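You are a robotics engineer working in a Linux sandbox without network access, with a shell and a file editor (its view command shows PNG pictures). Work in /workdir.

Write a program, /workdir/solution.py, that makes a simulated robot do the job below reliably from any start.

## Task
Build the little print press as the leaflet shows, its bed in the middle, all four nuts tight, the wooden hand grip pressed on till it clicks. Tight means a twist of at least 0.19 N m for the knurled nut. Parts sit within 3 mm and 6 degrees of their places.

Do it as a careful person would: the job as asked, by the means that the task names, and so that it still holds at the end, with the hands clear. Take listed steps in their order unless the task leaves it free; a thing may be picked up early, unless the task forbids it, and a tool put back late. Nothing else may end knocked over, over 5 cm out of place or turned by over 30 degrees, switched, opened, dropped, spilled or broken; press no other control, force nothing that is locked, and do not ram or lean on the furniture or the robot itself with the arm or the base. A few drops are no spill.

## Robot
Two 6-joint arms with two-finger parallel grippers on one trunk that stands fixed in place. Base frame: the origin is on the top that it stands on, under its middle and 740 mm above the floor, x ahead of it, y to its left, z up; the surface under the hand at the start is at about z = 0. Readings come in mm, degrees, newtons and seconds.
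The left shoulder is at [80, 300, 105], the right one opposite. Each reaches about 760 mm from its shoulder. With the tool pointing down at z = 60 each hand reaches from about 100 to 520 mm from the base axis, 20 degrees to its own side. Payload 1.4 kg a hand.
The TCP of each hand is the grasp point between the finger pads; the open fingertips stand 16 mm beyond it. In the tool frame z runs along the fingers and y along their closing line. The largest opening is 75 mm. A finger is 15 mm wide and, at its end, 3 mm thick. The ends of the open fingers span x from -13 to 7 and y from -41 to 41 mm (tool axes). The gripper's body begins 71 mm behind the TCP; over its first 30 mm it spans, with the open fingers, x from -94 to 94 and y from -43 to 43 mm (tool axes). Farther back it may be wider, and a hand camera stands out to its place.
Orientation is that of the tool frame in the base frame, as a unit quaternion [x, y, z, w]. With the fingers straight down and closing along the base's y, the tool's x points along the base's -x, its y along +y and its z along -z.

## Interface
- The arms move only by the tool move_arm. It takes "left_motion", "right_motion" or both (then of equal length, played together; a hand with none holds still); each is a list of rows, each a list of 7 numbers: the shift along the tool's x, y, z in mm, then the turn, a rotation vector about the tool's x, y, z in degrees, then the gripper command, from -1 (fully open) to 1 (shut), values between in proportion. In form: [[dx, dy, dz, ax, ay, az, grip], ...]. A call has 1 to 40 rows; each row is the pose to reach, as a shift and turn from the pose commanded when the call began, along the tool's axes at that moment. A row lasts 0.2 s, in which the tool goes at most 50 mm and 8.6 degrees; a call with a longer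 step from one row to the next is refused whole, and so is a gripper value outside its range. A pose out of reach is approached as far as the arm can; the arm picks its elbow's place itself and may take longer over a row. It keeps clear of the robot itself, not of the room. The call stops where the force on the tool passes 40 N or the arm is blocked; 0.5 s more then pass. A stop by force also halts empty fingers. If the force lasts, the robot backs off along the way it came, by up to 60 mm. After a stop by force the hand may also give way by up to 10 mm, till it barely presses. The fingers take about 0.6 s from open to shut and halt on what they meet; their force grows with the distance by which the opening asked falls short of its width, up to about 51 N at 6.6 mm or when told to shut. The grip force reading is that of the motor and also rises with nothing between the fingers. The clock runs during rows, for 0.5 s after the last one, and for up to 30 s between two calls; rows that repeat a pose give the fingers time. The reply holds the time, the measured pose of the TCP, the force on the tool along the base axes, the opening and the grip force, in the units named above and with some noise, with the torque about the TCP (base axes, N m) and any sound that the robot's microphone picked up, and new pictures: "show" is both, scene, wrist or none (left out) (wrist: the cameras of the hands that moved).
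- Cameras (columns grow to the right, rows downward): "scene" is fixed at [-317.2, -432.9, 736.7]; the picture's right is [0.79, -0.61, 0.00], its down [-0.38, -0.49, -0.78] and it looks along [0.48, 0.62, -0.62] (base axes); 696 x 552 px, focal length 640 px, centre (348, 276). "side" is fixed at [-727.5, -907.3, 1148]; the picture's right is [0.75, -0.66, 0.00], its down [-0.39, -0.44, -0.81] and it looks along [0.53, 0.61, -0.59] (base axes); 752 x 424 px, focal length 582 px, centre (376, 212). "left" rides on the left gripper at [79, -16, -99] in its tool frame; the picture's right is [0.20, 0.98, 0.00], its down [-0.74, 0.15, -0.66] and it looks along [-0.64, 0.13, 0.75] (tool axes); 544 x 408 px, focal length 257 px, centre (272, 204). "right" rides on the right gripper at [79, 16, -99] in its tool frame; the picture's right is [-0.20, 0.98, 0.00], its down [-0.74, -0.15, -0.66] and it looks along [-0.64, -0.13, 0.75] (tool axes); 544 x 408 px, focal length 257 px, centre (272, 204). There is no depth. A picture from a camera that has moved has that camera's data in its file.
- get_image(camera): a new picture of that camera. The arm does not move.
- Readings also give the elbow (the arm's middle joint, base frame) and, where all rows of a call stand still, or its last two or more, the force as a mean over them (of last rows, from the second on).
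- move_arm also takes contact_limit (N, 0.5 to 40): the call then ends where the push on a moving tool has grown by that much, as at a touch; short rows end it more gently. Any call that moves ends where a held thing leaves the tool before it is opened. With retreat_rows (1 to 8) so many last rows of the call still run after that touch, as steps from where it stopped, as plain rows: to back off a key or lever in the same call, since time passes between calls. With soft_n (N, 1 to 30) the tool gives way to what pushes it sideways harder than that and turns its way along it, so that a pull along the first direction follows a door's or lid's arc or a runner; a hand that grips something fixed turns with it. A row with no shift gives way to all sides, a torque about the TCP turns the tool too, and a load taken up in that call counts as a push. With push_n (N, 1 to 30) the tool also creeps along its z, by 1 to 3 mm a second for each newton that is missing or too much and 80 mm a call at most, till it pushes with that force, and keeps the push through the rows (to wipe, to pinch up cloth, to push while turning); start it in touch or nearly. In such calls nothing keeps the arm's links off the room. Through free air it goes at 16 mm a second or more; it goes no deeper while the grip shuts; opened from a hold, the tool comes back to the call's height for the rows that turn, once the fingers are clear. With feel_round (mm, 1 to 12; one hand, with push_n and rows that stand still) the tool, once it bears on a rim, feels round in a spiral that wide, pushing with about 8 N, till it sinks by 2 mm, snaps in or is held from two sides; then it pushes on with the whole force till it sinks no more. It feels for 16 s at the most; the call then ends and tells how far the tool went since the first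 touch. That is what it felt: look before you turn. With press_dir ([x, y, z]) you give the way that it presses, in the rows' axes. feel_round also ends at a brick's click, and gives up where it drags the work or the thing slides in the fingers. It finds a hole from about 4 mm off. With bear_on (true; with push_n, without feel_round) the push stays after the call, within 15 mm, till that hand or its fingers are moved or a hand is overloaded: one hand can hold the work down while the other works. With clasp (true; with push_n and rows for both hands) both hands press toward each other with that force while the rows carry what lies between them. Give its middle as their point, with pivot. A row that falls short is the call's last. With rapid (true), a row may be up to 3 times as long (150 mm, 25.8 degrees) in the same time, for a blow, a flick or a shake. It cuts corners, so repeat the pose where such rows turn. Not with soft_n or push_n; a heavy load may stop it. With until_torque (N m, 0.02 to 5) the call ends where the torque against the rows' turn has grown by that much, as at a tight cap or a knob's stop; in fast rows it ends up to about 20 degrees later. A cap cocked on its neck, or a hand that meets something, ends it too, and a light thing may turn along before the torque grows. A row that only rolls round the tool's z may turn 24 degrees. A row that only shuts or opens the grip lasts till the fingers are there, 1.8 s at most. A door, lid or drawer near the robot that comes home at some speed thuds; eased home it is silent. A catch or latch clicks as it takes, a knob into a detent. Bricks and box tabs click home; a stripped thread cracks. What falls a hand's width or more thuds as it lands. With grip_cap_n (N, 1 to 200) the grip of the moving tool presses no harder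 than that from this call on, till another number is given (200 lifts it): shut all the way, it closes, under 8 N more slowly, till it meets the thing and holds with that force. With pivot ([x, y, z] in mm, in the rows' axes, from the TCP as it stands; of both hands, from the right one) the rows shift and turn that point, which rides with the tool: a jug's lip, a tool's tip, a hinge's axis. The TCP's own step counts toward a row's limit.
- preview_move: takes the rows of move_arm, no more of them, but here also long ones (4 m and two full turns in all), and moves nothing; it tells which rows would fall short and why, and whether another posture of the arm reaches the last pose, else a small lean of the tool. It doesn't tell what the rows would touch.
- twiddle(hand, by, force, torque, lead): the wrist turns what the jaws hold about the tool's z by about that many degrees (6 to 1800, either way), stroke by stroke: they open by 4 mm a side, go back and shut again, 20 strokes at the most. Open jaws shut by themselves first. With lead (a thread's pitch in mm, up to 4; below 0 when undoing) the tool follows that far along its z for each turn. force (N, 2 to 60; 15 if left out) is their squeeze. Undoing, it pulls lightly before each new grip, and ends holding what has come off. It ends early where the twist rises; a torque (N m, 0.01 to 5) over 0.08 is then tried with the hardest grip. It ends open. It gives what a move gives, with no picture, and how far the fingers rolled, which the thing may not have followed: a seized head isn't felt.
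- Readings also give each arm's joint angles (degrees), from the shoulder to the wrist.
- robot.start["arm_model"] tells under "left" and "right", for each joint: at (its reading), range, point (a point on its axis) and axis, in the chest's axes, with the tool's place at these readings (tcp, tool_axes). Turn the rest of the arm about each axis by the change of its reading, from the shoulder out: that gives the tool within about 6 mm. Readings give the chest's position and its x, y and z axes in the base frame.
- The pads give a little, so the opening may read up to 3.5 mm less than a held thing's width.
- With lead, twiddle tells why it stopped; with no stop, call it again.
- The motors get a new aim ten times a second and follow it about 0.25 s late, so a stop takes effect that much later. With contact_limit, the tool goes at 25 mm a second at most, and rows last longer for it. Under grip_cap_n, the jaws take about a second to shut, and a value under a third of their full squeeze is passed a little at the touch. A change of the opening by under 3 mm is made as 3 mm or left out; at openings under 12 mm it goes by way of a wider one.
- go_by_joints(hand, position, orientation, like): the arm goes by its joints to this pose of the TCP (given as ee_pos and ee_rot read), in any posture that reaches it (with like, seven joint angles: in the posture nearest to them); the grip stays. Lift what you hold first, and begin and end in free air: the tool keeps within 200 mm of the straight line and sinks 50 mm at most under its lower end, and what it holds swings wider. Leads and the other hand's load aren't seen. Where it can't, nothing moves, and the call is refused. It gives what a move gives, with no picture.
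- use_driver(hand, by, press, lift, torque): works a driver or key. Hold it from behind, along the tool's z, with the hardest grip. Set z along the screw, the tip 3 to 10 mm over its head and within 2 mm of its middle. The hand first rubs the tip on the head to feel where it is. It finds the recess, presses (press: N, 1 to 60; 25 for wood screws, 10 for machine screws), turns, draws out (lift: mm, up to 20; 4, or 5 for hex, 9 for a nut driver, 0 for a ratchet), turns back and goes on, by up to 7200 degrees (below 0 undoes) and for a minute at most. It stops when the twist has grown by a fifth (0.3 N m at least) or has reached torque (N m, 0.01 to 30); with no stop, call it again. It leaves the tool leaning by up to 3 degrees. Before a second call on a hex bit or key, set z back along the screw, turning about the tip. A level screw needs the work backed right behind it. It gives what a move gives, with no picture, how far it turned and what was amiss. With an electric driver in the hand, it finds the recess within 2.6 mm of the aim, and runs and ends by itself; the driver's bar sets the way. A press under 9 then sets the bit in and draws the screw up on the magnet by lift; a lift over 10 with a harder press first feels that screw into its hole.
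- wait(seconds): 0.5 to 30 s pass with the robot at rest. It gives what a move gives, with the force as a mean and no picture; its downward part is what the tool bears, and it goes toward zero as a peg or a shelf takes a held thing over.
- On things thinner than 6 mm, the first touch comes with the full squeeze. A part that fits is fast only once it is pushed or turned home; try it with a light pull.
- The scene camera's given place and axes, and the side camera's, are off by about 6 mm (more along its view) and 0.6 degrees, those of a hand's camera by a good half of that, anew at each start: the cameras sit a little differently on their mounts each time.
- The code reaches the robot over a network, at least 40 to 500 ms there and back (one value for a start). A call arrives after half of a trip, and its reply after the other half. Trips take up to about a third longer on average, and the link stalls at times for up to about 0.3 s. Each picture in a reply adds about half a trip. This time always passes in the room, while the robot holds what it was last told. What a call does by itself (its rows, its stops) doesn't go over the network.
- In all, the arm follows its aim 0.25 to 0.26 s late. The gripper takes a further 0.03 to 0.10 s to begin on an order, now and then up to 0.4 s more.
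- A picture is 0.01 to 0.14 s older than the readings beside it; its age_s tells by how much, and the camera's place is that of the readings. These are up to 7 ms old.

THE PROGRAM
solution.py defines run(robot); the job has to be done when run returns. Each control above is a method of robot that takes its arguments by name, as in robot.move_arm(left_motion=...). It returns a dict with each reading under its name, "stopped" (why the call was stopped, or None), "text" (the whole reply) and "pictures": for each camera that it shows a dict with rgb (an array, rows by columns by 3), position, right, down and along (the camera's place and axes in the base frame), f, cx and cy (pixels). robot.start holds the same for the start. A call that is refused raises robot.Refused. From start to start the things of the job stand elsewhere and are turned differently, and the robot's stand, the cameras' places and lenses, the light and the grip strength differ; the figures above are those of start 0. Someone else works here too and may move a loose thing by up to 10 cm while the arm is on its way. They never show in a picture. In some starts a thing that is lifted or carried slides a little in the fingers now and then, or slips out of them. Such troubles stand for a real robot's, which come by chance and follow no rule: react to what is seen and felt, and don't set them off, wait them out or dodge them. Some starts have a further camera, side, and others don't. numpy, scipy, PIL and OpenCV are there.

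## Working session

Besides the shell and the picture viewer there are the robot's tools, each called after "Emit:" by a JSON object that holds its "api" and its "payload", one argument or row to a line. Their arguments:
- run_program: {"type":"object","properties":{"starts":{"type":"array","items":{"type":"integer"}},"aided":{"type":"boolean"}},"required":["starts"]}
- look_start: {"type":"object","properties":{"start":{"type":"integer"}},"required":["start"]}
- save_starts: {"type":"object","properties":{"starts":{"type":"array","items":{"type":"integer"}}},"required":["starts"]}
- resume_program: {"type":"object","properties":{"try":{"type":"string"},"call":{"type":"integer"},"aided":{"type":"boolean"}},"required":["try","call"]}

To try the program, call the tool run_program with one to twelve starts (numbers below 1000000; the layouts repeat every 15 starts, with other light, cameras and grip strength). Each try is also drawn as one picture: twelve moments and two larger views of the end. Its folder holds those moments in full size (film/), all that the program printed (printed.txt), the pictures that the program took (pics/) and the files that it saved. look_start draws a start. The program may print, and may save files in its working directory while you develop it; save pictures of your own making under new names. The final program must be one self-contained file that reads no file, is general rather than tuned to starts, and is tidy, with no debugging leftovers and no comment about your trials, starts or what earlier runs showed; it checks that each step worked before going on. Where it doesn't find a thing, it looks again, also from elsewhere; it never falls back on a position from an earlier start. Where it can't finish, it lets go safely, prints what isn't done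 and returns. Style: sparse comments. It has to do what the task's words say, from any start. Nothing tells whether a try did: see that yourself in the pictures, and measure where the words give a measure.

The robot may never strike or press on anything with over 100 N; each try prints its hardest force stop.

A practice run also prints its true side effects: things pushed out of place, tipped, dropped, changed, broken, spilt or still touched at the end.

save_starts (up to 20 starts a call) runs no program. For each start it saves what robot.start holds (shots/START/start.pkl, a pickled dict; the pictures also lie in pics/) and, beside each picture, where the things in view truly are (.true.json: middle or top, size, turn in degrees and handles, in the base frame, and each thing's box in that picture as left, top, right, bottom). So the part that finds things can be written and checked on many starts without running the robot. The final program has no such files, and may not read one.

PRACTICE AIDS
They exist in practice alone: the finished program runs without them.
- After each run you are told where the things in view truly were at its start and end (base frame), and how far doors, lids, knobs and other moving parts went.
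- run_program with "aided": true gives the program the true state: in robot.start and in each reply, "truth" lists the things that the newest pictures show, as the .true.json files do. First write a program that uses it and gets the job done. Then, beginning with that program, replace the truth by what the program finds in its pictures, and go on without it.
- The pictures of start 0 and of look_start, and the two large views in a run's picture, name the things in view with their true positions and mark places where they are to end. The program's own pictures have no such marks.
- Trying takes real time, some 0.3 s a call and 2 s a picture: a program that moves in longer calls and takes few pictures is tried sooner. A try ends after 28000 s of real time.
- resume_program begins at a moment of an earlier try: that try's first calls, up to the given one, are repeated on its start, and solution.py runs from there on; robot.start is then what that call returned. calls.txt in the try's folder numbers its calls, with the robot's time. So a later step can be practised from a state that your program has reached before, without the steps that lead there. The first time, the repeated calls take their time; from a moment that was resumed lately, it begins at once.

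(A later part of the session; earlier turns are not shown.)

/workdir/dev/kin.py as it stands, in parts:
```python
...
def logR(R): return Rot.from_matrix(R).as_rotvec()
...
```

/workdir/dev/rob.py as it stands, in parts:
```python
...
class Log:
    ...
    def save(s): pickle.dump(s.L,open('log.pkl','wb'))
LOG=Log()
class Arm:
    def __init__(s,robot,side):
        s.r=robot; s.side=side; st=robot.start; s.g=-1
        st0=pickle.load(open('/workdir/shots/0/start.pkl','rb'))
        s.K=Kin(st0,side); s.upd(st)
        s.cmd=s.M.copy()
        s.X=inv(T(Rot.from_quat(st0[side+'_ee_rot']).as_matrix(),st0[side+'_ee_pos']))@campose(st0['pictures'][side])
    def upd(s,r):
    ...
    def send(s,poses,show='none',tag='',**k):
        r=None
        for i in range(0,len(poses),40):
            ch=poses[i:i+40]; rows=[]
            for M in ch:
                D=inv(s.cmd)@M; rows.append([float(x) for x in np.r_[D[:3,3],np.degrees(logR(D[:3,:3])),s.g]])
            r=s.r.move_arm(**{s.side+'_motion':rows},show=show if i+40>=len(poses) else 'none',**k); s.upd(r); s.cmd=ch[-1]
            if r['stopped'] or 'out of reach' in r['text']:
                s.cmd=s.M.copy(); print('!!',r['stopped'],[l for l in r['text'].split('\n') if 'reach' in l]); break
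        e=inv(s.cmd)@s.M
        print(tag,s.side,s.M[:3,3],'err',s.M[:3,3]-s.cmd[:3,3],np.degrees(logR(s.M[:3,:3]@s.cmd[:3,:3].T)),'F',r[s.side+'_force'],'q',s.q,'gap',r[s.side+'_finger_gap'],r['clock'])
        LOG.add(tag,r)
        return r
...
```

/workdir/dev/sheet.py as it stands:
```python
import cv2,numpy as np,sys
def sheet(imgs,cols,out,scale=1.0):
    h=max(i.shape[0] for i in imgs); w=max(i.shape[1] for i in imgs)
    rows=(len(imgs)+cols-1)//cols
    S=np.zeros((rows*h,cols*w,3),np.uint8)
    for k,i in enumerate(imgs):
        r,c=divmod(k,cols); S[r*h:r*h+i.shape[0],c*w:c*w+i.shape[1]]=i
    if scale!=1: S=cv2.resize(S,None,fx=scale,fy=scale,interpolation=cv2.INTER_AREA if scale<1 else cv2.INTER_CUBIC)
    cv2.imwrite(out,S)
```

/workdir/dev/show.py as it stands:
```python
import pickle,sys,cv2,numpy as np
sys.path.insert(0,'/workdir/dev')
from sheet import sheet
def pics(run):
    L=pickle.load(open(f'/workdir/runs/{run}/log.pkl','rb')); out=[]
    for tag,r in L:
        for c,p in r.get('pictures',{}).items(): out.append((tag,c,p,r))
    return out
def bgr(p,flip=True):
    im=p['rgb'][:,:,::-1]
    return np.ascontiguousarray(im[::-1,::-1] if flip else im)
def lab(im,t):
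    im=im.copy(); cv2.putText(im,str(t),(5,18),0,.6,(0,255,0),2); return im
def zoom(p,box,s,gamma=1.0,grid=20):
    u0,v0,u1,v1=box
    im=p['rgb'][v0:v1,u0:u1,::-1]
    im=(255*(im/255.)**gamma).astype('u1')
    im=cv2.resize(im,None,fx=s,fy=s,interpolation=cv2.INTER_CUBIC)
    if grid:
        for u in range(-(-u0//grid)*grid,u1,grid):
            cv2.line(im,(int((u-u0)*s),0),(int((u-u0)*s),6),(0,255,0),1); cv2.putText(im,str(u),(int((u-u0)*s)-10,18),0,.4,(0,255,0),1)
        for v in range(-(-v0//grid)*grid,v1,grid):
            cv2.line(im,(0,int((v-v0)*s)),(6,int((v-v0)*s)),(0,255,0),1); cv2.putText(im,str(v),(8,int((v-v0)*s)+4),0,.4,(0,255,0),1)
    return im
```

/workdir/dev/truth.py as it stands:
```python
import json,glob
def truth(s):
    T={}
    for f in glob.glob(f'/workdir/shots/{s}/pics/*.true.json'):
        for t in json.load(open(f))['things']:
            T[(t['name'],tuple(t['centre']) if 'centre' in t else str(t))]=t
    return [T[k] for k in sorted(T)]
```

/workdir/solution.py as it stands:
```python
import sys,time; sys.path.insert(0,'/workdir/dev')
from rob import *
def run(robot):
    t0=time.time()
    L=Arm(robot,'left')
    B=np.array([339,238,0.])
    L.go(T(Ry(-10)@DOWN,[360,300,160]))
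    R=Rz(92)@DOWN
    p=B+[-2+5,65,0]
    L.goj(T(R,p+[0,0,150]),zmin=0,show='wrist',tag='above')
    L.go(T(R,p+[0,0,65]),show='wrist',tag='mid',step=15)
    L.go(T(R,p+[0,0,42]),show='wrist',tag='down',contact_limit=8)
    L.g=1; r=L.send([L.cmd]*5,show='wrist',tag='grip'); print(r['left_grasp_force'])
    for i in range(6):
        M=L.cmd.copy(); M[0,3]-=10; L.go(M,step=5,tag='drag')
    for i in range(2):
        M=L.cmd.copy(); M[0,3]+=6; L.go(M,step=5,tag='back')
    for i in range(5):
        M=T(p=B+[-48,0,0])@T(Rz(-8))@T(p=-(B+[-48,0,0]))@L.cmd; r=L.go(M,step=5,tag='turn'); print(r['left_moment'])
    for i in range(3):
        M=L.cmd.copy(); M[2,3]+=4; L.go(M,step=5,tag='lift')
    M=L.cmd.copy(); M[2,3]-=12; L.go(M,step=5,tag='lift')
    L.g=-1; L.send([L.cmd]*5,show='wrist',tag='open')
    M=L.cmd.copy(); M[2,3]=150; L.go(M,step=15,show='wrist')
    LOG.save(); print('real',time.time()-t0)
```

Emit:
{"api": "run_program", "payload": {
  "starts": [13]
}}

```text
start 13: the program ran to its end; ended at 41 s after 24 calls; force stops 0; side effects: none; picture: runs/006_start13/film.png
truly, at the start (base frame, mm): press base middle [339.0, 238.0, 55.0], turned -178.0 degrees; short bearing block middle [191.0, 533.0, 11.0], turned -95.0 degrees; short bearing block middle [170.0, 465.0, 11.0], turned -129.0 degrees; tall bearing block middle [288.0, 667.0, 19.0], turned 152.0 degrees; tall bearing block middle [251.0, 433.0, 19.0], turned 145.0 degrees; yoke middle [536.0, 490.0, 10.0], turned -136.0 degrees; yoke middle [291.0, 526.0, 10.0], turned 151.0 degrees; plain steel roller middle [225.0, -15.0, 22.0], turned 90.0 degrees; brass drive roller middle [285.0, -25.0, 22.0], turned 90.0 degrees; white guide roller middle [340.0, -15.0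, 21.0], turned 90.0 degrees; white guide roller middle [404.0, 5.0, 11.0], turned -100.0 degrees; press bed middle [370.0, 516.0, 17.0], turned -3.0 degrees; lino block middle [155.0, 245.0, 4.0], turned -3.0 degrees; knurled nut middle [522.0, -204.0, 8.0], turned -59.0 degrees; knurled nut middle [315.0, -155.0, 8.0], turned 3.0 degrees; knurled nut middle [385.0, -134.0, 8.0], turned -58.0 degrees
truly, at the end (base frame, mm): press base middle [339.0, 238.0, 55.0], turned -178.0 degrees; short bearing block middle [191.0, 533.0, 11.0], turned -95.0 degrees; short bearing block middle [170.0, 465.0, 11.0], turned -129.0 degrees; tall bearing block middle [288.0, 667.0, 19.0], turned 152.0 degrees; tall bearing block middle [251.0, 433.0, 19.0], turned 145.0 degrees; yoke middle [536.0, 490.0, 10.0], turned -136.0 degrees; yoke middle [291.0, 526.0, 10.0], turned 151.0 degrees; plain steel roller middle [225.0, -15.0, 22.0], turned 90.0 degrees; brass drive roller middle [285.0, -25.0, 22.0], turned 90.0 degrees; white guide roller middle [340.0, -15.0, 21.0], turned 90.0 degrees; white guide roller middle [404.0, 5.0, 11.0], turned -100.0 degrees; press bed middle [370.0, 516.0, 17.0], turned -3.0 degrees; lino block middle [155.0, 245.0, 4.0], turned -3.0 degrees; knurled nut middle [522.0, -204.0, 8.0], turned -59.0 degrees; knurled nut middle [315.0, -155.0, 8.0], turned 3.0 degrees; knurled nut middle [385.0, -134.0, 8.0], turned -58.0 degrees
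65] F [1.3, 0.5, 0.4] q [-10.4  -1.9 120.4  61.5  89.9  81.9] gap 0.0 16.9
drag left [303.1 302.4  64.1] err [ 1.8 -1.3  0.1] [ 0.   -0.16  0.65] F [0.7, 0.2, 0.2] q [-11.   -4.  122.4  61.5  89.9  81.3] gap 0.0 18.3
drag left [292.9 303.2  64. ] err [ 1.6 -0.5  0. ] [ 0.   -0.16  0.65] F [0.6, 0.6, 0.6] q [-11.6  -6.2 124.5  61.7  89.9  80.6] gap 0.0 19.7
drag left [283.6 302.7  64. ] err [ 2.3 -1.   0. ] [ 0.09 -0.24  0.65] F [1.6, -0.8, -0.8] q [-12.   -8.2 126.3  61.9  89.9  80.3] gap 0.0 21.2
back left [287.1 302.9  64.2] err [-0.2 -0.8  0.2] [ 0.   -0.16  0.49] F [-0.2, -0.6, 0.3] q [-11.8  -7.4 125.4  62.   89.9  80.3] gap 0.0 22.6
back left [291.5 302.9  64.4] err [-1.8 -0.8  0.4] [-0.    0.16  0.32] F [-0.2, -0.4, -0.1] q [-11.6  -6.1 124.4  62.   89.9  80.3] gap 0.0 24.1
turn left [301.5 303.1  63.3] err [-0.92  0.36 -0.7 ] [ 0.07 -0.09  0.7 ] F [0.2, 0.1, 0.5] q [-10.8  -2.8 121.5  61.4  90.   73.5] gap 0.0 25.5
[-0.01, 0.04, 0.0]
turn left [310.5 300.7  64.7] err [-0.82  0.18  0.7 ] [ 0.04 -0.11  0.73] F [-0.7, -0.2, -0.5] q [ -9.5   0.3 118.2  61.7  90.   66.9] gap 0.0 26.9
[0.0, 0.0, 0.02]
turn left [320.7 295.7  63.8] err [ 0.88 -1.38 -0.2 ] [0.15 0.11 0.62] F [-2.1, 0.2, -0.1] q [ -7.5   3.6 114.9  61.7  90.1  60.7] gap 0.0 28.3
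[0.01, 0.03, -0.04]
turn left [329.2 291.5  64.1] err [ 1.43 -1.    0.1 ] [ 0.16 -0.17  0.64] F [-0.8, -0.5, -0.8] q [ -5.8   6.2 112.   61.8  90.1  54.5] gap 0.0 29.8
[-0.03, -0.02, 0.02]
turn left [336.6 285.2  64.2] err [ 1.61 -1.65  0.2 ] [ 0.23 -0.13  0.74] F [-1.5, -0.1, -0.2] q [ -3.7   8.7 109.2  62.2  90.2  48.7] gap 0.0 31.2
[0.02, -0.01, 0.03]
lift left [336.  284.6  67. ] err [ 1.01 -2.25 -1.  ] [0.13 0.08 0.69] F [0.1, -0.6, -0.6] q [ -3.6   8.6 108.7  63.   90.1  48.7] gap 0.0 32.4
lift left [335.4 284.4  69.9] err [ 0.41 -2.45 -2.1 ] [0.13 0.08 0.69] F [1.1, -0.8, -0.6] q [ -3.6   8.4 108.2  63.7  90.1  48.7] gap 0.0 33.7
lift left [335.4 284.8  75. ] err [ 0.41 -2.05 -1.  ] [ 0.08 -0.07  0.69] F [1.6, 0.3, 0.0] q [ -3.7   8.  107.5  64.7  90.1  48.6] gap 0.0 34.9
lift left [335.3 284.9  64.4] err [ 0.31 -1.95  0.4 ] [0.13 0.08 0.59] F [0.1, -0.1, -0.1] q [ -3.6   8.6 109.3  62.4  90.1  48.6] gap 0.0 36.5
open left [332.5 285.7  63.8] err [-2.49 -1.15 -0.2 ] [0.5  0.64 0.33] F [-1.8, -0.2, 0.1] q [ -3.6   8.6 109.4  62.9  90.5  48.3] gap 75.0 38.5
 left [335.7 286.5 150.6] err [ 0.71 -0.35  0.6 ] [0.54 0.02 0.33] F [0.1, 0.0, -1.3] q [-3.7  7.2 91.  81.9 90.6 48.3] gap 75.0 40.9
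real 16.8416805267334
```

```bash
cd /workdir; cut -c1-112 runs/006_start13/printed.txt | head -22
```

```text
 left [359.8 297.4 160.5] err [-0.2 -2.6  0.5] [-0.23  0.13 -0.02] F [1.4, 0.1, 0.0] q [ 0.4  7.2 87.9 75.1 89.9
above left [342.7 302.9 150.3] err [ 0.7 -0.1  0.3] [ 0.16  0.   -0.54] F [-1.4, -0.3, 0.3] q [-9.4  3.  95.8 81
mid left [341.6 304.4  65.9] err [-0.4  1.4  0.9] [ 0.08  0.08 -0.22] F [0.5, -0.6, 0.0] q [ -9.7   4.4 113.6  6
!! stopped in row 1 (left hand): the force on the tool changed by as much as was asked; the commanded pose now l
down left [341.3 303.7  64. ] err [0. 0. 0.] [0. 0. 0.] F [-0.5, 0.1, -0.5] q [ -9.8   4.6 114.   61.7  89.8  81
grip left [342.  304.4  64. ] err [0.7 0.7 0. ] [-0.08  0.08  0.32] F [-0.6, -0.4, 0.3] q [ -9.9   4.6 113.8  61
45.8
drag left [332.1 302.5  62.8] err [ 0.8 -1.2 -1.2] [-0.08  0.24  0.32] F [0.7, 0.0, 1.1] q [ -9.8   2.8 116.1  6
drag left [323.1 302.4  64.5] err [ 1.8 -1.3  0.5] [ 0.   -0.16  0.65] F [0.6, 0.3, 0.1] q [-10.1   0.4 118.1  6
drag left [313.  301.8  64.4] err [ 1.7 -1.9  0.4] [ 0.   -0.16  0.65] F [1.3, 0.5, 0.4] q [-10.4  -1.9 120.4  6
drag left [303.1 302.4  64.1] err [ 1.8 -1.3  0.1] [ 0.   -0.16  0.65] F [0.7, 0.2, 0.2] q [-11.   -4.  122.4  6
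drag left [292.9 303.2  64. ] err [ 1.6 -0.5  0. ] [ 0.   -0.16  0.65] F [0.6, 0.6, 0.6] q [-11.6  -6.2 124.5  6
drag left [283.6 302.7  64. ] err [ 2.3 -1.   0. ] [ 0.09 -0.24  0.65] F [1.6, -0.8, -0.8] q [-12.   -8.2 126.3 
back left [287.1 302.9  64.2] err [-0.2 -0.8  0.2] [ 0.   -0.16  0.49] F [-0.2, -0.6, 0.3] q [-11.8  -7.4 125.4 
back left [291.5 302.9  64.4] err [-1.8 -0.8  0.4] [-0.    0.16  0.32] F [-0.2, -0.4, -0.1] q [-11.6  -6.1 124.4
turn left [301.5 303.1  63.3] err [-0.92  0.36 -0.7 ] [ 0.07 -0.09  0.7 ] F [0.2, 0.1, 0.5] q [-10.8  -2.8 121.5
[-0.01, 0.04, 0.0]
turn left [310.5 300.7  64.7] err [-0.82  0.18  0.7 ] [ 0.04 -0.11  0.73] F [-0.7, -0.2, -0.5] q [ -9.5   0.3 11
[0.0, 0.0, 0.02]
turn left [320.7 295.7  63.8] err [ 0.88 -1.38 -0.2 ] [0.15 0.11 0.62] F [-2.1, 0.2, -0.1] q [ -7.5   3.6 114.9 
[0.01, 0.03, -0.04]
turn left [329.2 291.5  64.1] err [ 1.43 -1.    0.1 ] [ 0.16 -0.17  0.64] F [-0.8, -0.5, -0.8] q [ -5.8   6.2 11
```

```bash
cd /workdir; grep '!!' runs/006_start13/printed.txt; python3 -c "
import sys; sys.path.insert(0,'dev')
from show import *
P=pics('006_start13')
sheet([lab(bgr(p),t) for t,c,p,r in P[:4]],4,'v/a.png',.8)"
```

```text
!! stopped in row 1 (left hand): the force on the tool changed by as much as was asked; the commanded pose now lies on the row's line, as far along as the tool got []
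```

View /workdir/v/a.png

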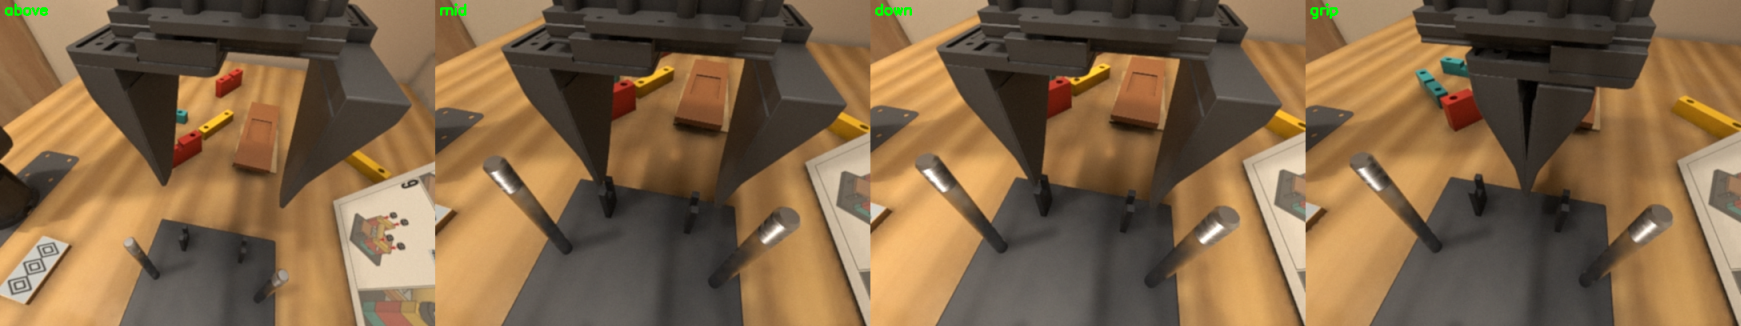

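```bash
cd /workdir; sed -i 's/p=B+\[-2+5,65,0\]/p=B+[-2,65,0]/' solution.py; python3 - <<'E'
import re
s=open('/workdir/dev/rob.py').read()
s=s.replace("""print(tag,s.side,s.M[:3,3],'err',s.M[:3,3]-s.cmd[:3,3],np.degrees(logR(s.M[:3,:3]@s.cmd[:3,:3].T)),'F',r[s.side+'_force'],'q',s.q,'gap',r[s.side+'_finger_gap'],r['clock'])""",
"""print(tag,s.M[:3,3].round(1),'err',(s.M[:3,3]-s.cmd[:3,3]).round(1),np.degrees(logR(s.M[:3,:3]@s.cmd[:3,:3].T)).round(1),'F',r[s.side+'_force'],'gap',r[s.side+'_finger_gap'],file=OUT,flush=True)""").replace("LOG=Log()","LOG=Log()\nclass _O:\n    f=None\n    def write(s,t):\n        if s.f is None: s.f=open('out.txt','w')\n        s.f.write(t)\n    def flush(s): s.f.flush()\nOUT=_O()").replace("if 'reach' in l]); break","if 'reach' in l],file=OUT); break")
open('/workdir/dev/rob.py','w').write(s)
s=open('/workdir/solution.py').read().replace("print(r['left_moment'])","print(r['left_moment'],file=OUT)")
open('/workdir/solution.py','w').write(s)
E
```

```text
(no output)
```

Emit:
{"api": "run_program", "payload": {
  "starts": [13]
}}

```text
start 13: the program ran to its end; ended at 42 s after 24 calls; force stops 0; side effects: none; picture: runs/007_start13/film.png
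truly, at the start (base frame, mm): press base middle [339.0, 238.0, 55.0], turned -178.0 degrees; short bearing block middle [191.0, 533.0, 11.0], turned -95.0 degrees; short bearing block middle [170.0, 465.0, 11.0], turned -129.0 degrees; tall bearing block middle [288.0, 667.0, 19.0], turned 152.0 degrees; tall bearing block middle [251.0, 433.0, 19.0], turned 145.0 degrees; yoke middle [536.0, 490.0, 10.0], turned -136.0 degrees; yoke middle [291.0, 526.0, 10.0], turned 151.0 degrees; plain steel roller middle [225.0, -15.0, 22.0], turned 90.0 degrees; brass drive roller middle [285.0, -25.0, 22.0], turned 90.0 degrees; white guide roller middle [340.0, -15.0, 21.0], turned 90.0 degrees; white guide roller middle [404.0, 5.0, 11.0], turned -100.0 degrees; press bed middle [370.0, 516.0, 17.0], turned -3.0 degrees; lino block middle [155.0, 245.0, 4.0], turned -3.0 degrees; knurled nut middle [522.0, -204.0, 8.0], turned -59.0 degrees; knurled nut middle [315.0, -155.0, 8.0], turned 3.0 degrees; knurled nut middle [385.0, -134.0, 8.0], turned -58.0 degrees
truly, at the end (base frame, mm): press base middle [311.0, 220.0, 55.0], turned 155.0 degrees; short bearing block middle [191.0, 533.0, 11.0], turned -95.0 degrees; short bearing block middle [170.0, 465.0, 11.0], turned -129.0 degrees; tall bearing block middle [288.0, 667.0, 19.0], turned 152.0 degrees; tall bearing block middle [251.0, 433.0, 19.0], turned 145.0 degrees; yoke middle [536.0, 490.0, 10.0], turned -136.0 degrees; yoke middle [291.0, 526.0, 10.0], turned 151.0 degrees; plain steel roller middle [225.0, -15.0, 22.0], turned 90.0 degrees; brass drive roller middle [285.0, -25.0, 22.0], turned 90.0 degrees; white guide roller middle [340.0, -15.0, 21.0], turned 90.0 degrees; white guide roller middle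 [404.0, 5.0, 11.0], turned -100.0 degrees; press bed middle [370.0, 516.0, 17.0], turned -3.0 degrees; lino block middle [155.0, 245.0, 4.0], turned -3.0 degrees; knurled nut middle [522.0, -204.0, 8.0], turned -59.0 degrees; knurled nut middle [315.0, -155.0, 8.0], turned 3.0 degrees; knurled nut middle [385.0, -134.0, 8.0], turned -58.0 degrees
59.7
real 25.611679077148438
```

```bash
cd /workdir; cat runs/007_start13/out.txt
```

```text
 [360.  297.8 160.4] err [ 0.  -2.2  0.4] [-0.4  0.5  0.2] F [1.5, 0.0, 0.1] gap 75.0
above [337.8 303.  150.8] err [0.8 0.  0.8] [ 0.2 -0.2 -0.7] F [-0.9, -0.2, 0.6] gap 75.0
mid [336.9 304.   66. ] err [-0.1  1.   1. ] [ 0.2  0.  -0.4] F [0.5, -0.5, 0.0] gap 75.0
down [337.1 303.3  44.6] err [0.1 0.3 2.6] [ 0.2  0.  -0.4] F [0.0, 0.1, 0.4] gap 75.0
grip [336.5 303.7  44.3] err [-0.5  0.7  2.3] [ 0.2  0.2 -0.2] F [2.1, 1.0, 4.8] gap 67.8
drag [334.6 303.9  44.7] err [7.6 0.9 2.7] [ 0.3 -1.5  0.3] F [8.6, 1.3, 10.0] gap 68.0
drag [331.3 303.7  46.4] err [14.3  0.7  4.4] [ 0.5 -3.2  0.5] F [10.8, 0.4, 10.0] gap 68.0
drag [329.3 303.8  47.5] err [22.3  0.8  5.5] [ 0.5 -5.3  0.6] F [11.1, -0.4, 11.2] gap 68.2
drag [327.3 303.9  48.6] err [30.3  0.9  6.6] [ 0.  -7.2  0.7] F [10.5, 0.5, 11.8] gap 68.2
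drag [324.9 304.2  50.3] err [37.9  1.2  8.3] [-0.2 -9.2  0.8] F [13.1, 0.2, 12.1] gap 68.2
drag [320.8 305.1  50.8] err [43.8  2.1  8.8] [ -0.2 -10.1   1.9] F [12.3, 0.6, 10.5] gap 68.5
back [321.7 304.6  50.2] err [38.7  1.6  8.2] [-0.3 -9.3  1.8] F [11.9, 0.2, 8.6] gap 68.5
back [322.6 304.1  49.5] err [33.6  1.1  7.5] [-0.3 -8.2  1.7] F [10.8, 1.3, 6.3] gap 68.5
turn [325.8 303.6  46.3] err [27.7  1.   4.3] [-1.  -5.2  9.1] F [8.6, 2.8, 7.2] gap 68.5
[-0.37, 1.6, 0.96]
turn [326.7 297.8  44.7] err [19.7 -3.2  2.7] [-1.5 -3.2  9. ] F [7.9, -4.0, -0.1] gap 68.5
[0.04, 1.19, 1.1]
turn [329.9 292.6  43.1] err [14.3 -5.6  1.1] [-1.3 -1.2 10.7] F [5.6, -1.5, 0.1] gap 68.5
[0.01, 1.34, 1.4]
turn [333.6 287.1  43.4] err [ 9.9 -7.1  1.4] [-1.2 -0.4 10.6] F [4.4, -4.4, 0.9] gap 68.5
[0.31, 1.3, 1.37]
turn [335.7 281.2  43.7] err [ 4.5 -7.9  1.7] [-1.   0.4 10.3] F [3.7, -4.0, 1.7] gap 68.8
[0.56, 1.29, 1.33]
lift [336.  280.7  44.5] err [ 4.8 -8.4 -1.5] [-0.9  0.2  9.6] F [0.7, -4.7, -9.3] gap 68.8
lift [337.4 280.4  46.2] err [ 6.2 -8.7 -3.8] [-1.4 -0.3  8. ] F [2.2, -5.2, -13.8] gap 68.8
lift [337.5 280.9  48.2] err [ 6.3 -8.2 -5.8] [-1.4 -0.3  7.3] F [2.5, -6.3, -14.9] gap 68.8
lift [338.4 280.8  44.2] err [ 7.2 -8.3  2.2] [-1.4 -0.6  7.3] F [7.9, -5.1, 8.6] gap 69.0
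open [338.5 284.1  42.6] err [ 7.3 -5.   0.6] [-1.1 -1.7  1.2] F [2.1, -1.3, 1.9] gap 75.0
 [331.4 288.3 150. ] err [ 0.2 -0.8  0. ] [-0.3 -0.2  0.3] F [-1.4, -0.7, -1.7] gap 75.0
```

Emit:
{"api": "save_starts", "payload": {
  "starts": [15,16,17,18,19,20,21,22,23,24,25,26,27,28,29,30,31,32,33,34]
}}

```text
shots/15: start.pkl, pics/000_scene.true.json, pics/000_right.true.json, pics/000_left.true.json, pics/000_side.true.json
shots/16: start.pkl, pics/000_scene.true.json, pics/000_right.true.json, pics/000_left.true.json, pics/000_side.true.json
shots/17: start.pkl, pics/000_scene.true.json, pics/000_right.true.json, pics/000_left.true.json, pics/000_side.true.json
shots/18: start.pkl, pics/000_scene.true.json, pics/000_right.true.json, pics/000_left.true.json, pics/000_side.true.json
shots/19: start.pkl, pics/000_scene.true.json, pics/000_right.true.json, pics/000_left.true.json, pics/000_side.true.json
shots/20: start.pkl, pics/000_scene.true.json, pics/000_right.true.json, pics/000_left.true.json, pics/000_side.true.json
shots/21: start.pkl, pics/000_scene.true.json, pics/000_right.true.json, pics/000_left.true.json, pics/000_side.true.json
shots/22: start.pkl, pics/000_scene.true.json, pics/000_right.true.json, pics/000_left.true.json, pics/000_side.true.json
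shots/23: start.pkl, pics/000_scene.true.json, pics/000_right.true.json, pics/000_left.true.json, pics/000_side.true.json
shots/24: start.pkl, pics/000_scene.true.json, pics/000_right.true.json, pics/000_left.true.json, pics/000_side.true.json
shots/25: start.pkl, pics/000_scene.true.json, pics/000_right.true.json, pics/000_left.true.json, pics/000_side.true.json
shots/26: start.pkl, pics/000_scene.true.json, pics/000_right.true.json, pics/000_left.true.json, pics/000_side.true.json
shots/27: start.pkl, pics/000_scene.true.json, pics/000_right.true.json, pics/000_left.true.json, pics/000_side.true.json
shots/28: start.pkl, pics/000_scene.true.json, pics/000_right.true.json, pics/000_left.true.json, pics/000_side.true.json
shots/29: start.pkl, pics/000_scene.true.json, pics/000_right.true.json, pics/000_left.true.json, pics/000_side.true.json
shots/30: start.pkl, pics/000_scene.true.json, pics/000_right.true.json, pics/000_left.true.json, pics/000_side.true.json
shots/31: start.pkl, pics/000_scene.true.json, pics/000_right.true.json, pics/000_left.true.json, pics/000_side.true.json
shots/32: start.pkl, pics/000_scene.true.json, pics/000_right.true.json, pics/000_left.true.json, pics/000_side.true.json
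shots/33: start.pkl, pics/000_scene.true.json, pics/000_right.true.json, pics/000_left.true.json, pics/000_side.true.json
shots/34: start.pkl, pics/000_scene.true.json, pics/000_right.true.json, pics/000_left.true.json, pics/000_side.true.json
```

Emit:
{"api": "save_starts", "payload": {
  "starts": [35,36,37,38,39,40,41,42,43,44,45,46,47,48,49,50,51,52,53,54]
}}

```text
shots/35: start.pkl, pics/000_scene.true.json, pics/000_right.true.json, pics/000_left.true.json, pics/000_side.true.json
shots/36: start.pkl, pics/000_scene.true.json, pics/000_right.true.json, pics/000_left.true.json, pics/000_side.true.json
shots/37: start.pkl, pics/000_scene.true.json, pics/000_right.true.json, pics/000_left.true.json, pics/000_side.true.json
shots/38: start.pkl, pics/000_scene.true.json, pics/000_right.true.json, pics/000_left.true.json, pics/000_side.true.json
shots/39: start.pkl, pics/000_scene.true.json, pics/000_right.true.json, pics/000_left.true.json, pics/000_side.true.json
shots/40: start.pkl, pics/000_scene.true.json, pics/000_right.true.json, pics/000_left.true.json, pics/000_side.true.json
shots/41: start.pkl, pics/000_scene.true.json, pics/000_right.true.json, pics/000_left.true.json, pics/000_side.true.json
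shots/42: start.pkl, pics/000_scene.true.json, pics/000_right.true.json, pics/000_left.true.json, pics/000_side.true.json
shots/43: start.pkl, pics/000_scene.true.json, pics/000_right.true.json, pics/000_left.true.json, pics/000_side.true.json
shots/44: start.pkl, pics/000_scene.true.json, pics/000_right.true.json, pics/000_left.true.json, pics/000_side.true.json
shots/45: start.pkl, pics/000_scene.true.json, pics/000_right.true.json, pics/000_left.true.json, pics/000_side.true.json
shots/46: start.pkl, pics/000_scene.true.json, pics/000_right.true.json, pics/000_left.true.json, pics/000_side.true.json
shots/47: start.pkl, pics/000_scene.true.json, pics/000_right.true.json, pics/000_left.true.json, pics/000_side.true.json
shots/48: start.pkl, pics/000_scene.true.json, pics/000_right.true.json, pics/000_left.true.json, pics/000_side.true.json
shots/49: start.pkl, pics/000_scene.true.json, pics/000_right.true.json, pics/000_left.true.json, pics/000_side.true.json
shots/50: start.pkl, pics/000_scene.true.json, pics/000_right.true.json, pics/000_left.true.json, pics/000_side.true.json
shots/51: start.pkl, pics/000_scene.true.json, pics/000_right.true.json, pics/000_left.true.json, pics/000_side.true.json
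shots/52: start.pkl, pics/000_scene.true.json, pics/000_right.true.json, pics/000_left.true.json, pics/000_side.true.json
shots/53: start.pkl, pics/000_scene.true.json, pics/000_right.true.json, pics/000_left.true.json, pics/000_side.true.json
shots/54: start.pkl, pics/000_scene.true.json, pics/000_right.true.json, pics/000_left.true.json, pics/000_side.true.json
```

```bash
cd /workdir; python3 -c "
import sys; sys.path.insert(0,'dev')
from truth import *
from show import *
for s in (3,18,33,48):
    st=pickle.load(open(f'shots/{s}/start.pkl','rb'))
    print(s,st['pictures']['scene']['position'],st['pictures']['scene']['f'],st['pictures']['left']['f'],st['left_ee_pos'],[(t['centre'],t['yaw']) for t in truth(s) if t['name'] in('press base','yoke','press bed')])
print([ (s) for s in range(55) if 'side' not in pickle.load(open(f'shots/{s}/start.pkl','rb'))['pictures']])
ims=[]
for s in range(15,55):
    st=pickle.load(open(f'shots/{s}/start.pkl','rb')); ims.append(lab(bgr(st['pictures']['left' if s%2 else 'right']),s))
sheet(ims,8,'v/a.png',0.45)
"
```

```text
3 [-201.8  468.6  996.5] 683.1 256.7 [398.3, 297.3, 136.0] [([330.0, 34.0, 55.0], -3.0), ([370.0, 310.0, 17.0], 0.0), ([169.0, 438.0, 10.0], 156.0), ([172.0, 271.0, 10.0], 127.0)]
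18 [-121.  -824.1 1153.8] 758.3 256.7 [398.4, 297.3, 136.0] [([330.0, 34.0, 55.0], -3.0), ([370.0, 310.0, 17.0], 0.0), ([169.0, 438.0, 10.0], 156.0), ([172.0, 271.0, 10.0], 127.0)]
33 [-142.8 -692.7  750.4] 659.2 256.7 [398.7, 297.0, 135.9] [([330.0, 34.0, 55.0], -3.0), ([370.0, 310.0, 17.0], 0.0), ([169.0, 438.0, 10.0], 156.0), ([172.0, 271.0, 10.0], 127.0)]
48 [-336.  -823.4 1055.8] 758.3 256.7 [398.6, 297.2, 136.1] [([330.0, 34.0, 55.0], -3.0), ([370.0, 310.0, 17.0], 0.0), ([169.0, 438.0, 10.0], 156.0), ([172.0, 271.0, 10.0], 127.0)]
[]
```

View /workdir/v/a.png

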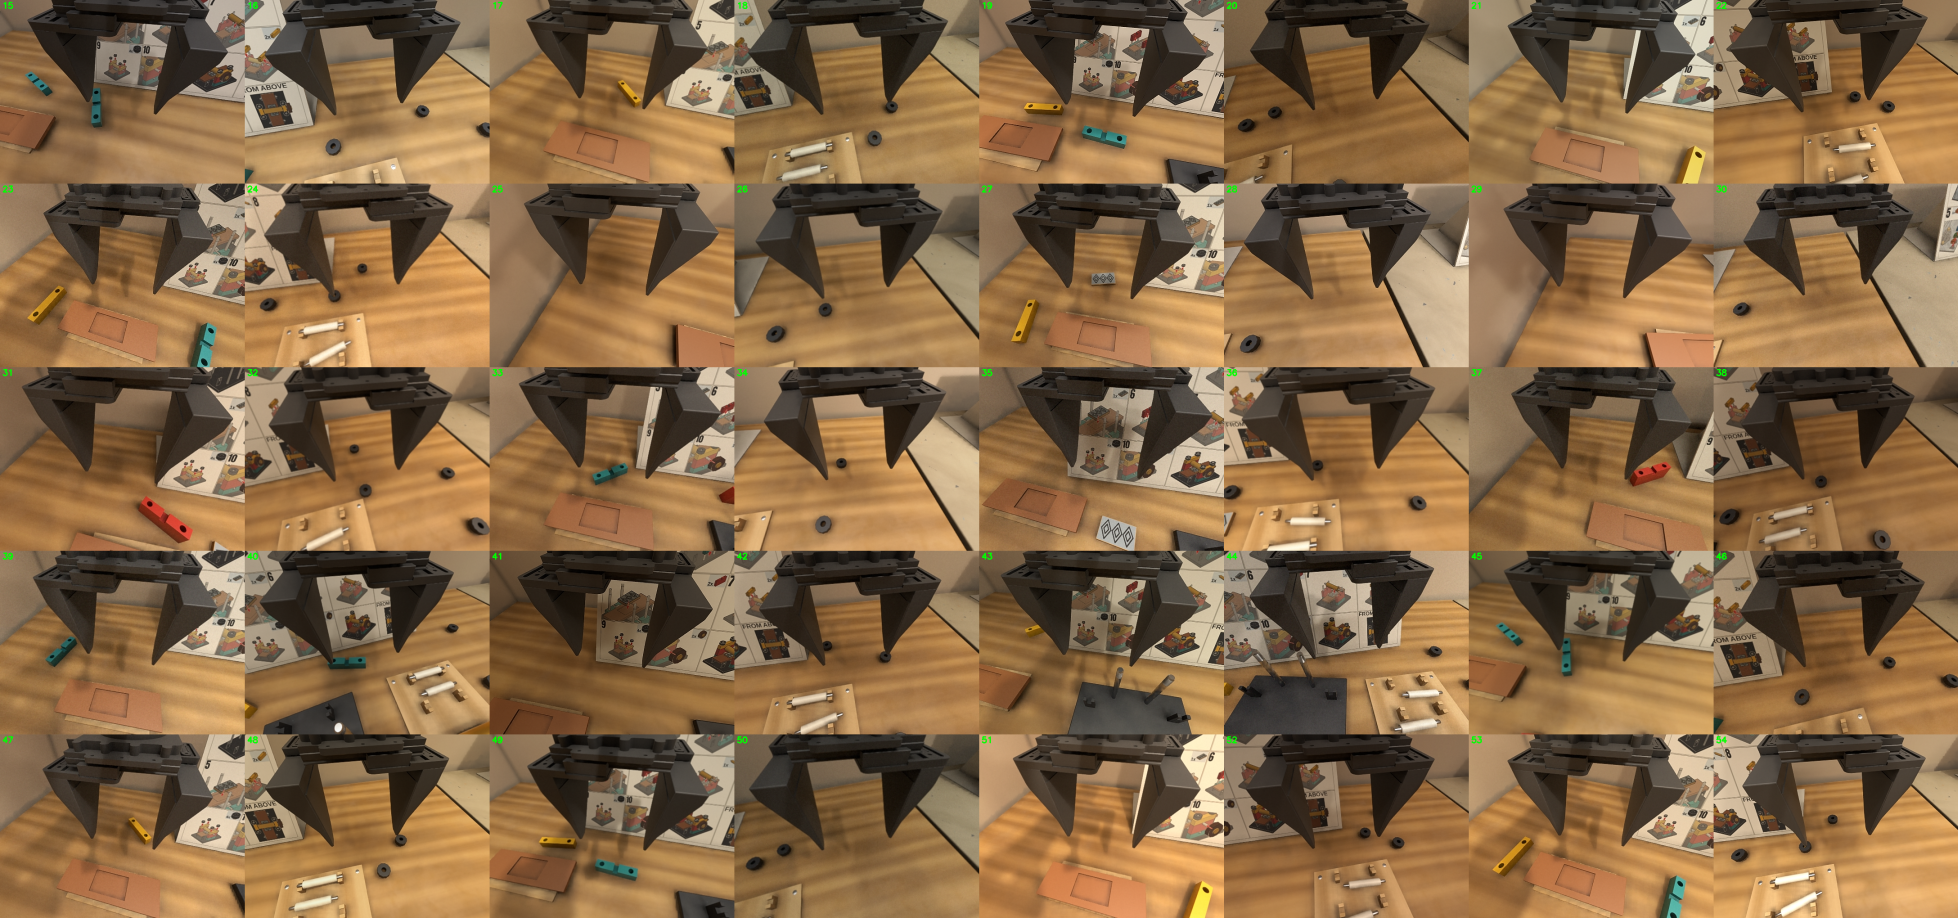

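```bash
cd /workdir; cat > dev/col.py <<'E'
import pickle,json,numpy as np,cv2
from collections import defaultdict
np.set_printoptions(precision=2,suppress=True,linewidth=170)
D=defaultdict(list); TB=[]
def feat(rgb):
    L=np.log(cv2.GaussianBlur(rgb.astype('f4'),(0,0),.8)+6); return np.dstack([L[...,0]-L[...,1],L[...,2]-L[...,1],L[...,1]])
for s in range(55):
    st=pickle.load(open(f'/workdir/shots/{s}/start.pkl','rb'))
    for cam in ('scene','left','right'):
        p=st['pictures'][cam]; f=feat(p['rgb'])
        g=np.mgrid[150:450:8,-400:400:8].reshape(2,-1).T; P=np.c_[g,0*g[:,0]]-p['position']; w=P@p['along']
        u=P@p['right']/w*p['f']+p['cx']; v=P@p['down']/w*p['f']+p['cy']; ok=(w>0)&(u>0)&(u<f.shape[1]-1)&(v>0)&(v<f.shape[0]-1)
        x=f[v[ok].astype(int),u[ok].astype(int)]; x=x[(x[:,1]<-.3)&(x[:,0]>.1)]; tb=np.median(x,0); TB.append(tb); D['table'].append(x[::20]-tb)
        for t in json.load(open(f'/workdir/shots/{s}/pics/000_{cam}.true.json'))['things']:
            c=np.array(t['centre']); c[2]=t['foot_top_z'][1]-2 if t['name']!='press base' else 10
            l,tp,r,b=t['box']
            if min(l,tp)<2 or r>f.shape[1]-3: continue
            x=f[tp:b,l:r]; h,w_=x.shape[:2]
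            if min(h,w_)<8: continue
            x=x[int(h*.38):int(h*.62)+1,int(w_*.38):int(w_*.62)+1].reshape(-1,3)
            D[t['name']].append(np.median(x,0)[None]-tb)
TB=np.array(TB); print('table abs',np.percentile(TB,[0,5,50,95,100],axis=0).T)
for k,v in D.items():
    v=np.vstack(v); print(f'{k:20s}',len(v),*[np.percentile(v[:,i],[10,25,50,75,90]) for i in range(3)])
for run,idx,pts in (('004_start3',14,[(240,100),(240,85),(245,120)]),('004_start3',15,[(270,125),(262,92),(300,110),(230,60)]),('004_start3',17,[(270,140),(260,160),(250,125)]),('004_start3',11,[(300,60),(200,40)]),('004_start3',0,[(200,30),(150,100),(250,60)])):
    import sys; sys.path.insert(0,'/workdir/dev')
    from show import pics
    p=pics(run)[idx][2]; f=feat(p['rgb']); x=f.reshape(-1,3); x=x[(x[:,1]<-.3)&(x[:,0]>.1)&(x[:,2]>4.3)]; tb=np.median(x,0)
    print(idx,[f[v,u]-tb for u,v in pts])
E
python3 dev/col.py
```

```text
Traceback (most recent call last):
  File "/workdir/dev/col.py", line 16, in <module>
    l,tp,r,b=t['box']
             ~^^^^^^^
KeyError: 'box'
```

```bash
cd /workdir; sed -i "s/            l,tp,r,b=t\['box'\]/            if 'box' not in t: continue\n            l,tp,r,b=t['box']/" dev/col.py; python3 dev/col.py
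```

```text
table abs [[ 0.21  0.25  0.29  0.35  0.4 ]
 [-0.61 -0.56 -0.48 -0.41 -0.37]
 [ 4.59  4.65  4.86  5.05  5.29]]
table                10359 [-0.04 -0.02 -0.    0.02  0.05] [-0.06 -0.03  0.    0.03  0.08] [-0.34 -0.14 -0.    0.11  0.19]
press base           55 [-0.26 -0.25 -0.24 -0.23 -0.22] [0.4  0.41 0.44 0.45 0.47] [-0.74 -0.69 -0.64 -0.57 -0.51]
short bearing block  127 [-1.12 -1.06 -0.99 -0.92 -0.7 ] [0.36 0.38 0.4  0.43 0.45] [-0.66 -0.35 -0.15  0.03  0.12]
tall bearing block   105 [0.63 0.73 0.79 0.9  0.95] [-0.13 -0.06  0.07  0.21  0.25] [-1.35 -1.24 -0.99 -0.78 -0.63]
yoke                 120 [-0.03 -0.    0.02  0.06  0.12] [-1.26 -1.03 -0.9  -0.74 -0.48] [-0.43 -0.12  0.11  0.31  0.41]
plain steel roller   55 [-0.24 -0.21 -0.2  -0.18 -0.16] [0.33 0.35 0.37 0.4  0.42] [-0.24 -0.15  0.02  0.11  0.2 ]
brass drive roller   55 [-0.03 -0.01  0.03  0.04  0.06] [-0.58 -0.53 -0.44 -0.35 -0.21] [-0.3  -0.25 -0.15 -0.05  0.02]
white guide roller   151 [-0.25 -0.23 -0.22 -0.21 -0.2 ] [0.32 0.33 0.36 0.37 0.38] [0.4  0.45 0.5  0.55 0.6 ]
press bed            68 [0.11 0.15 0.17 0.18 0.19] [-0.04 -0.03 -0.01  0.02  0.04] [-0.47 -0.38 -0.3  -0.24 -0.09]
lino block           57 [-0.29 -0.28 -0.26 -0.26 -0.25] [0.37 0.4  0.42 0.44 0.45] [-0.21 -0.08 -0.02  0.03  0.08]
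knurled nut          234 [-0.24 -0.22 -0.21 -0.18 -0.12] [0.3  0.36 0.4  0.42 0.45] [-1.18 -1.05 -0.9  -0.76 -0.67]
14 [array([-0.05,  0.3 , -0.34], dtype=float32), array([ 0.14,  0.12, -0.97], dtype=float32), array([ 0.01,  0.22, -0.26], dtype=float32)]
15 [array([ 0.17, -0.03, -0.83], dtype=float32), array([ 0.26, -1.14, -0.4 ], dtype=float32), array([ 0.16,  0.12, -1.09], dtype=float32), array([-0.03,  0.03, -0.03], dtype=float32)]
17 [array([ 0.22, -0.17, -1.33], dtype=float32), array([ 0.14,  0.06, -1.26], dtype=float32), array([ 0.22, -0.17, -1.39], dtype=float32)]
11 [array([-0.02,  0.03,  0.1 ], dtype=float32), array([-0.04,  0.07,  0.02], dtype=float32)]
0 [array([-0.11,  0.15,  0.21], dtype=float32), array([-0.23,  0.37,  0.74], dtype=float32), array([-0.23,  0.37,  0.73], dtype=float32)]
```

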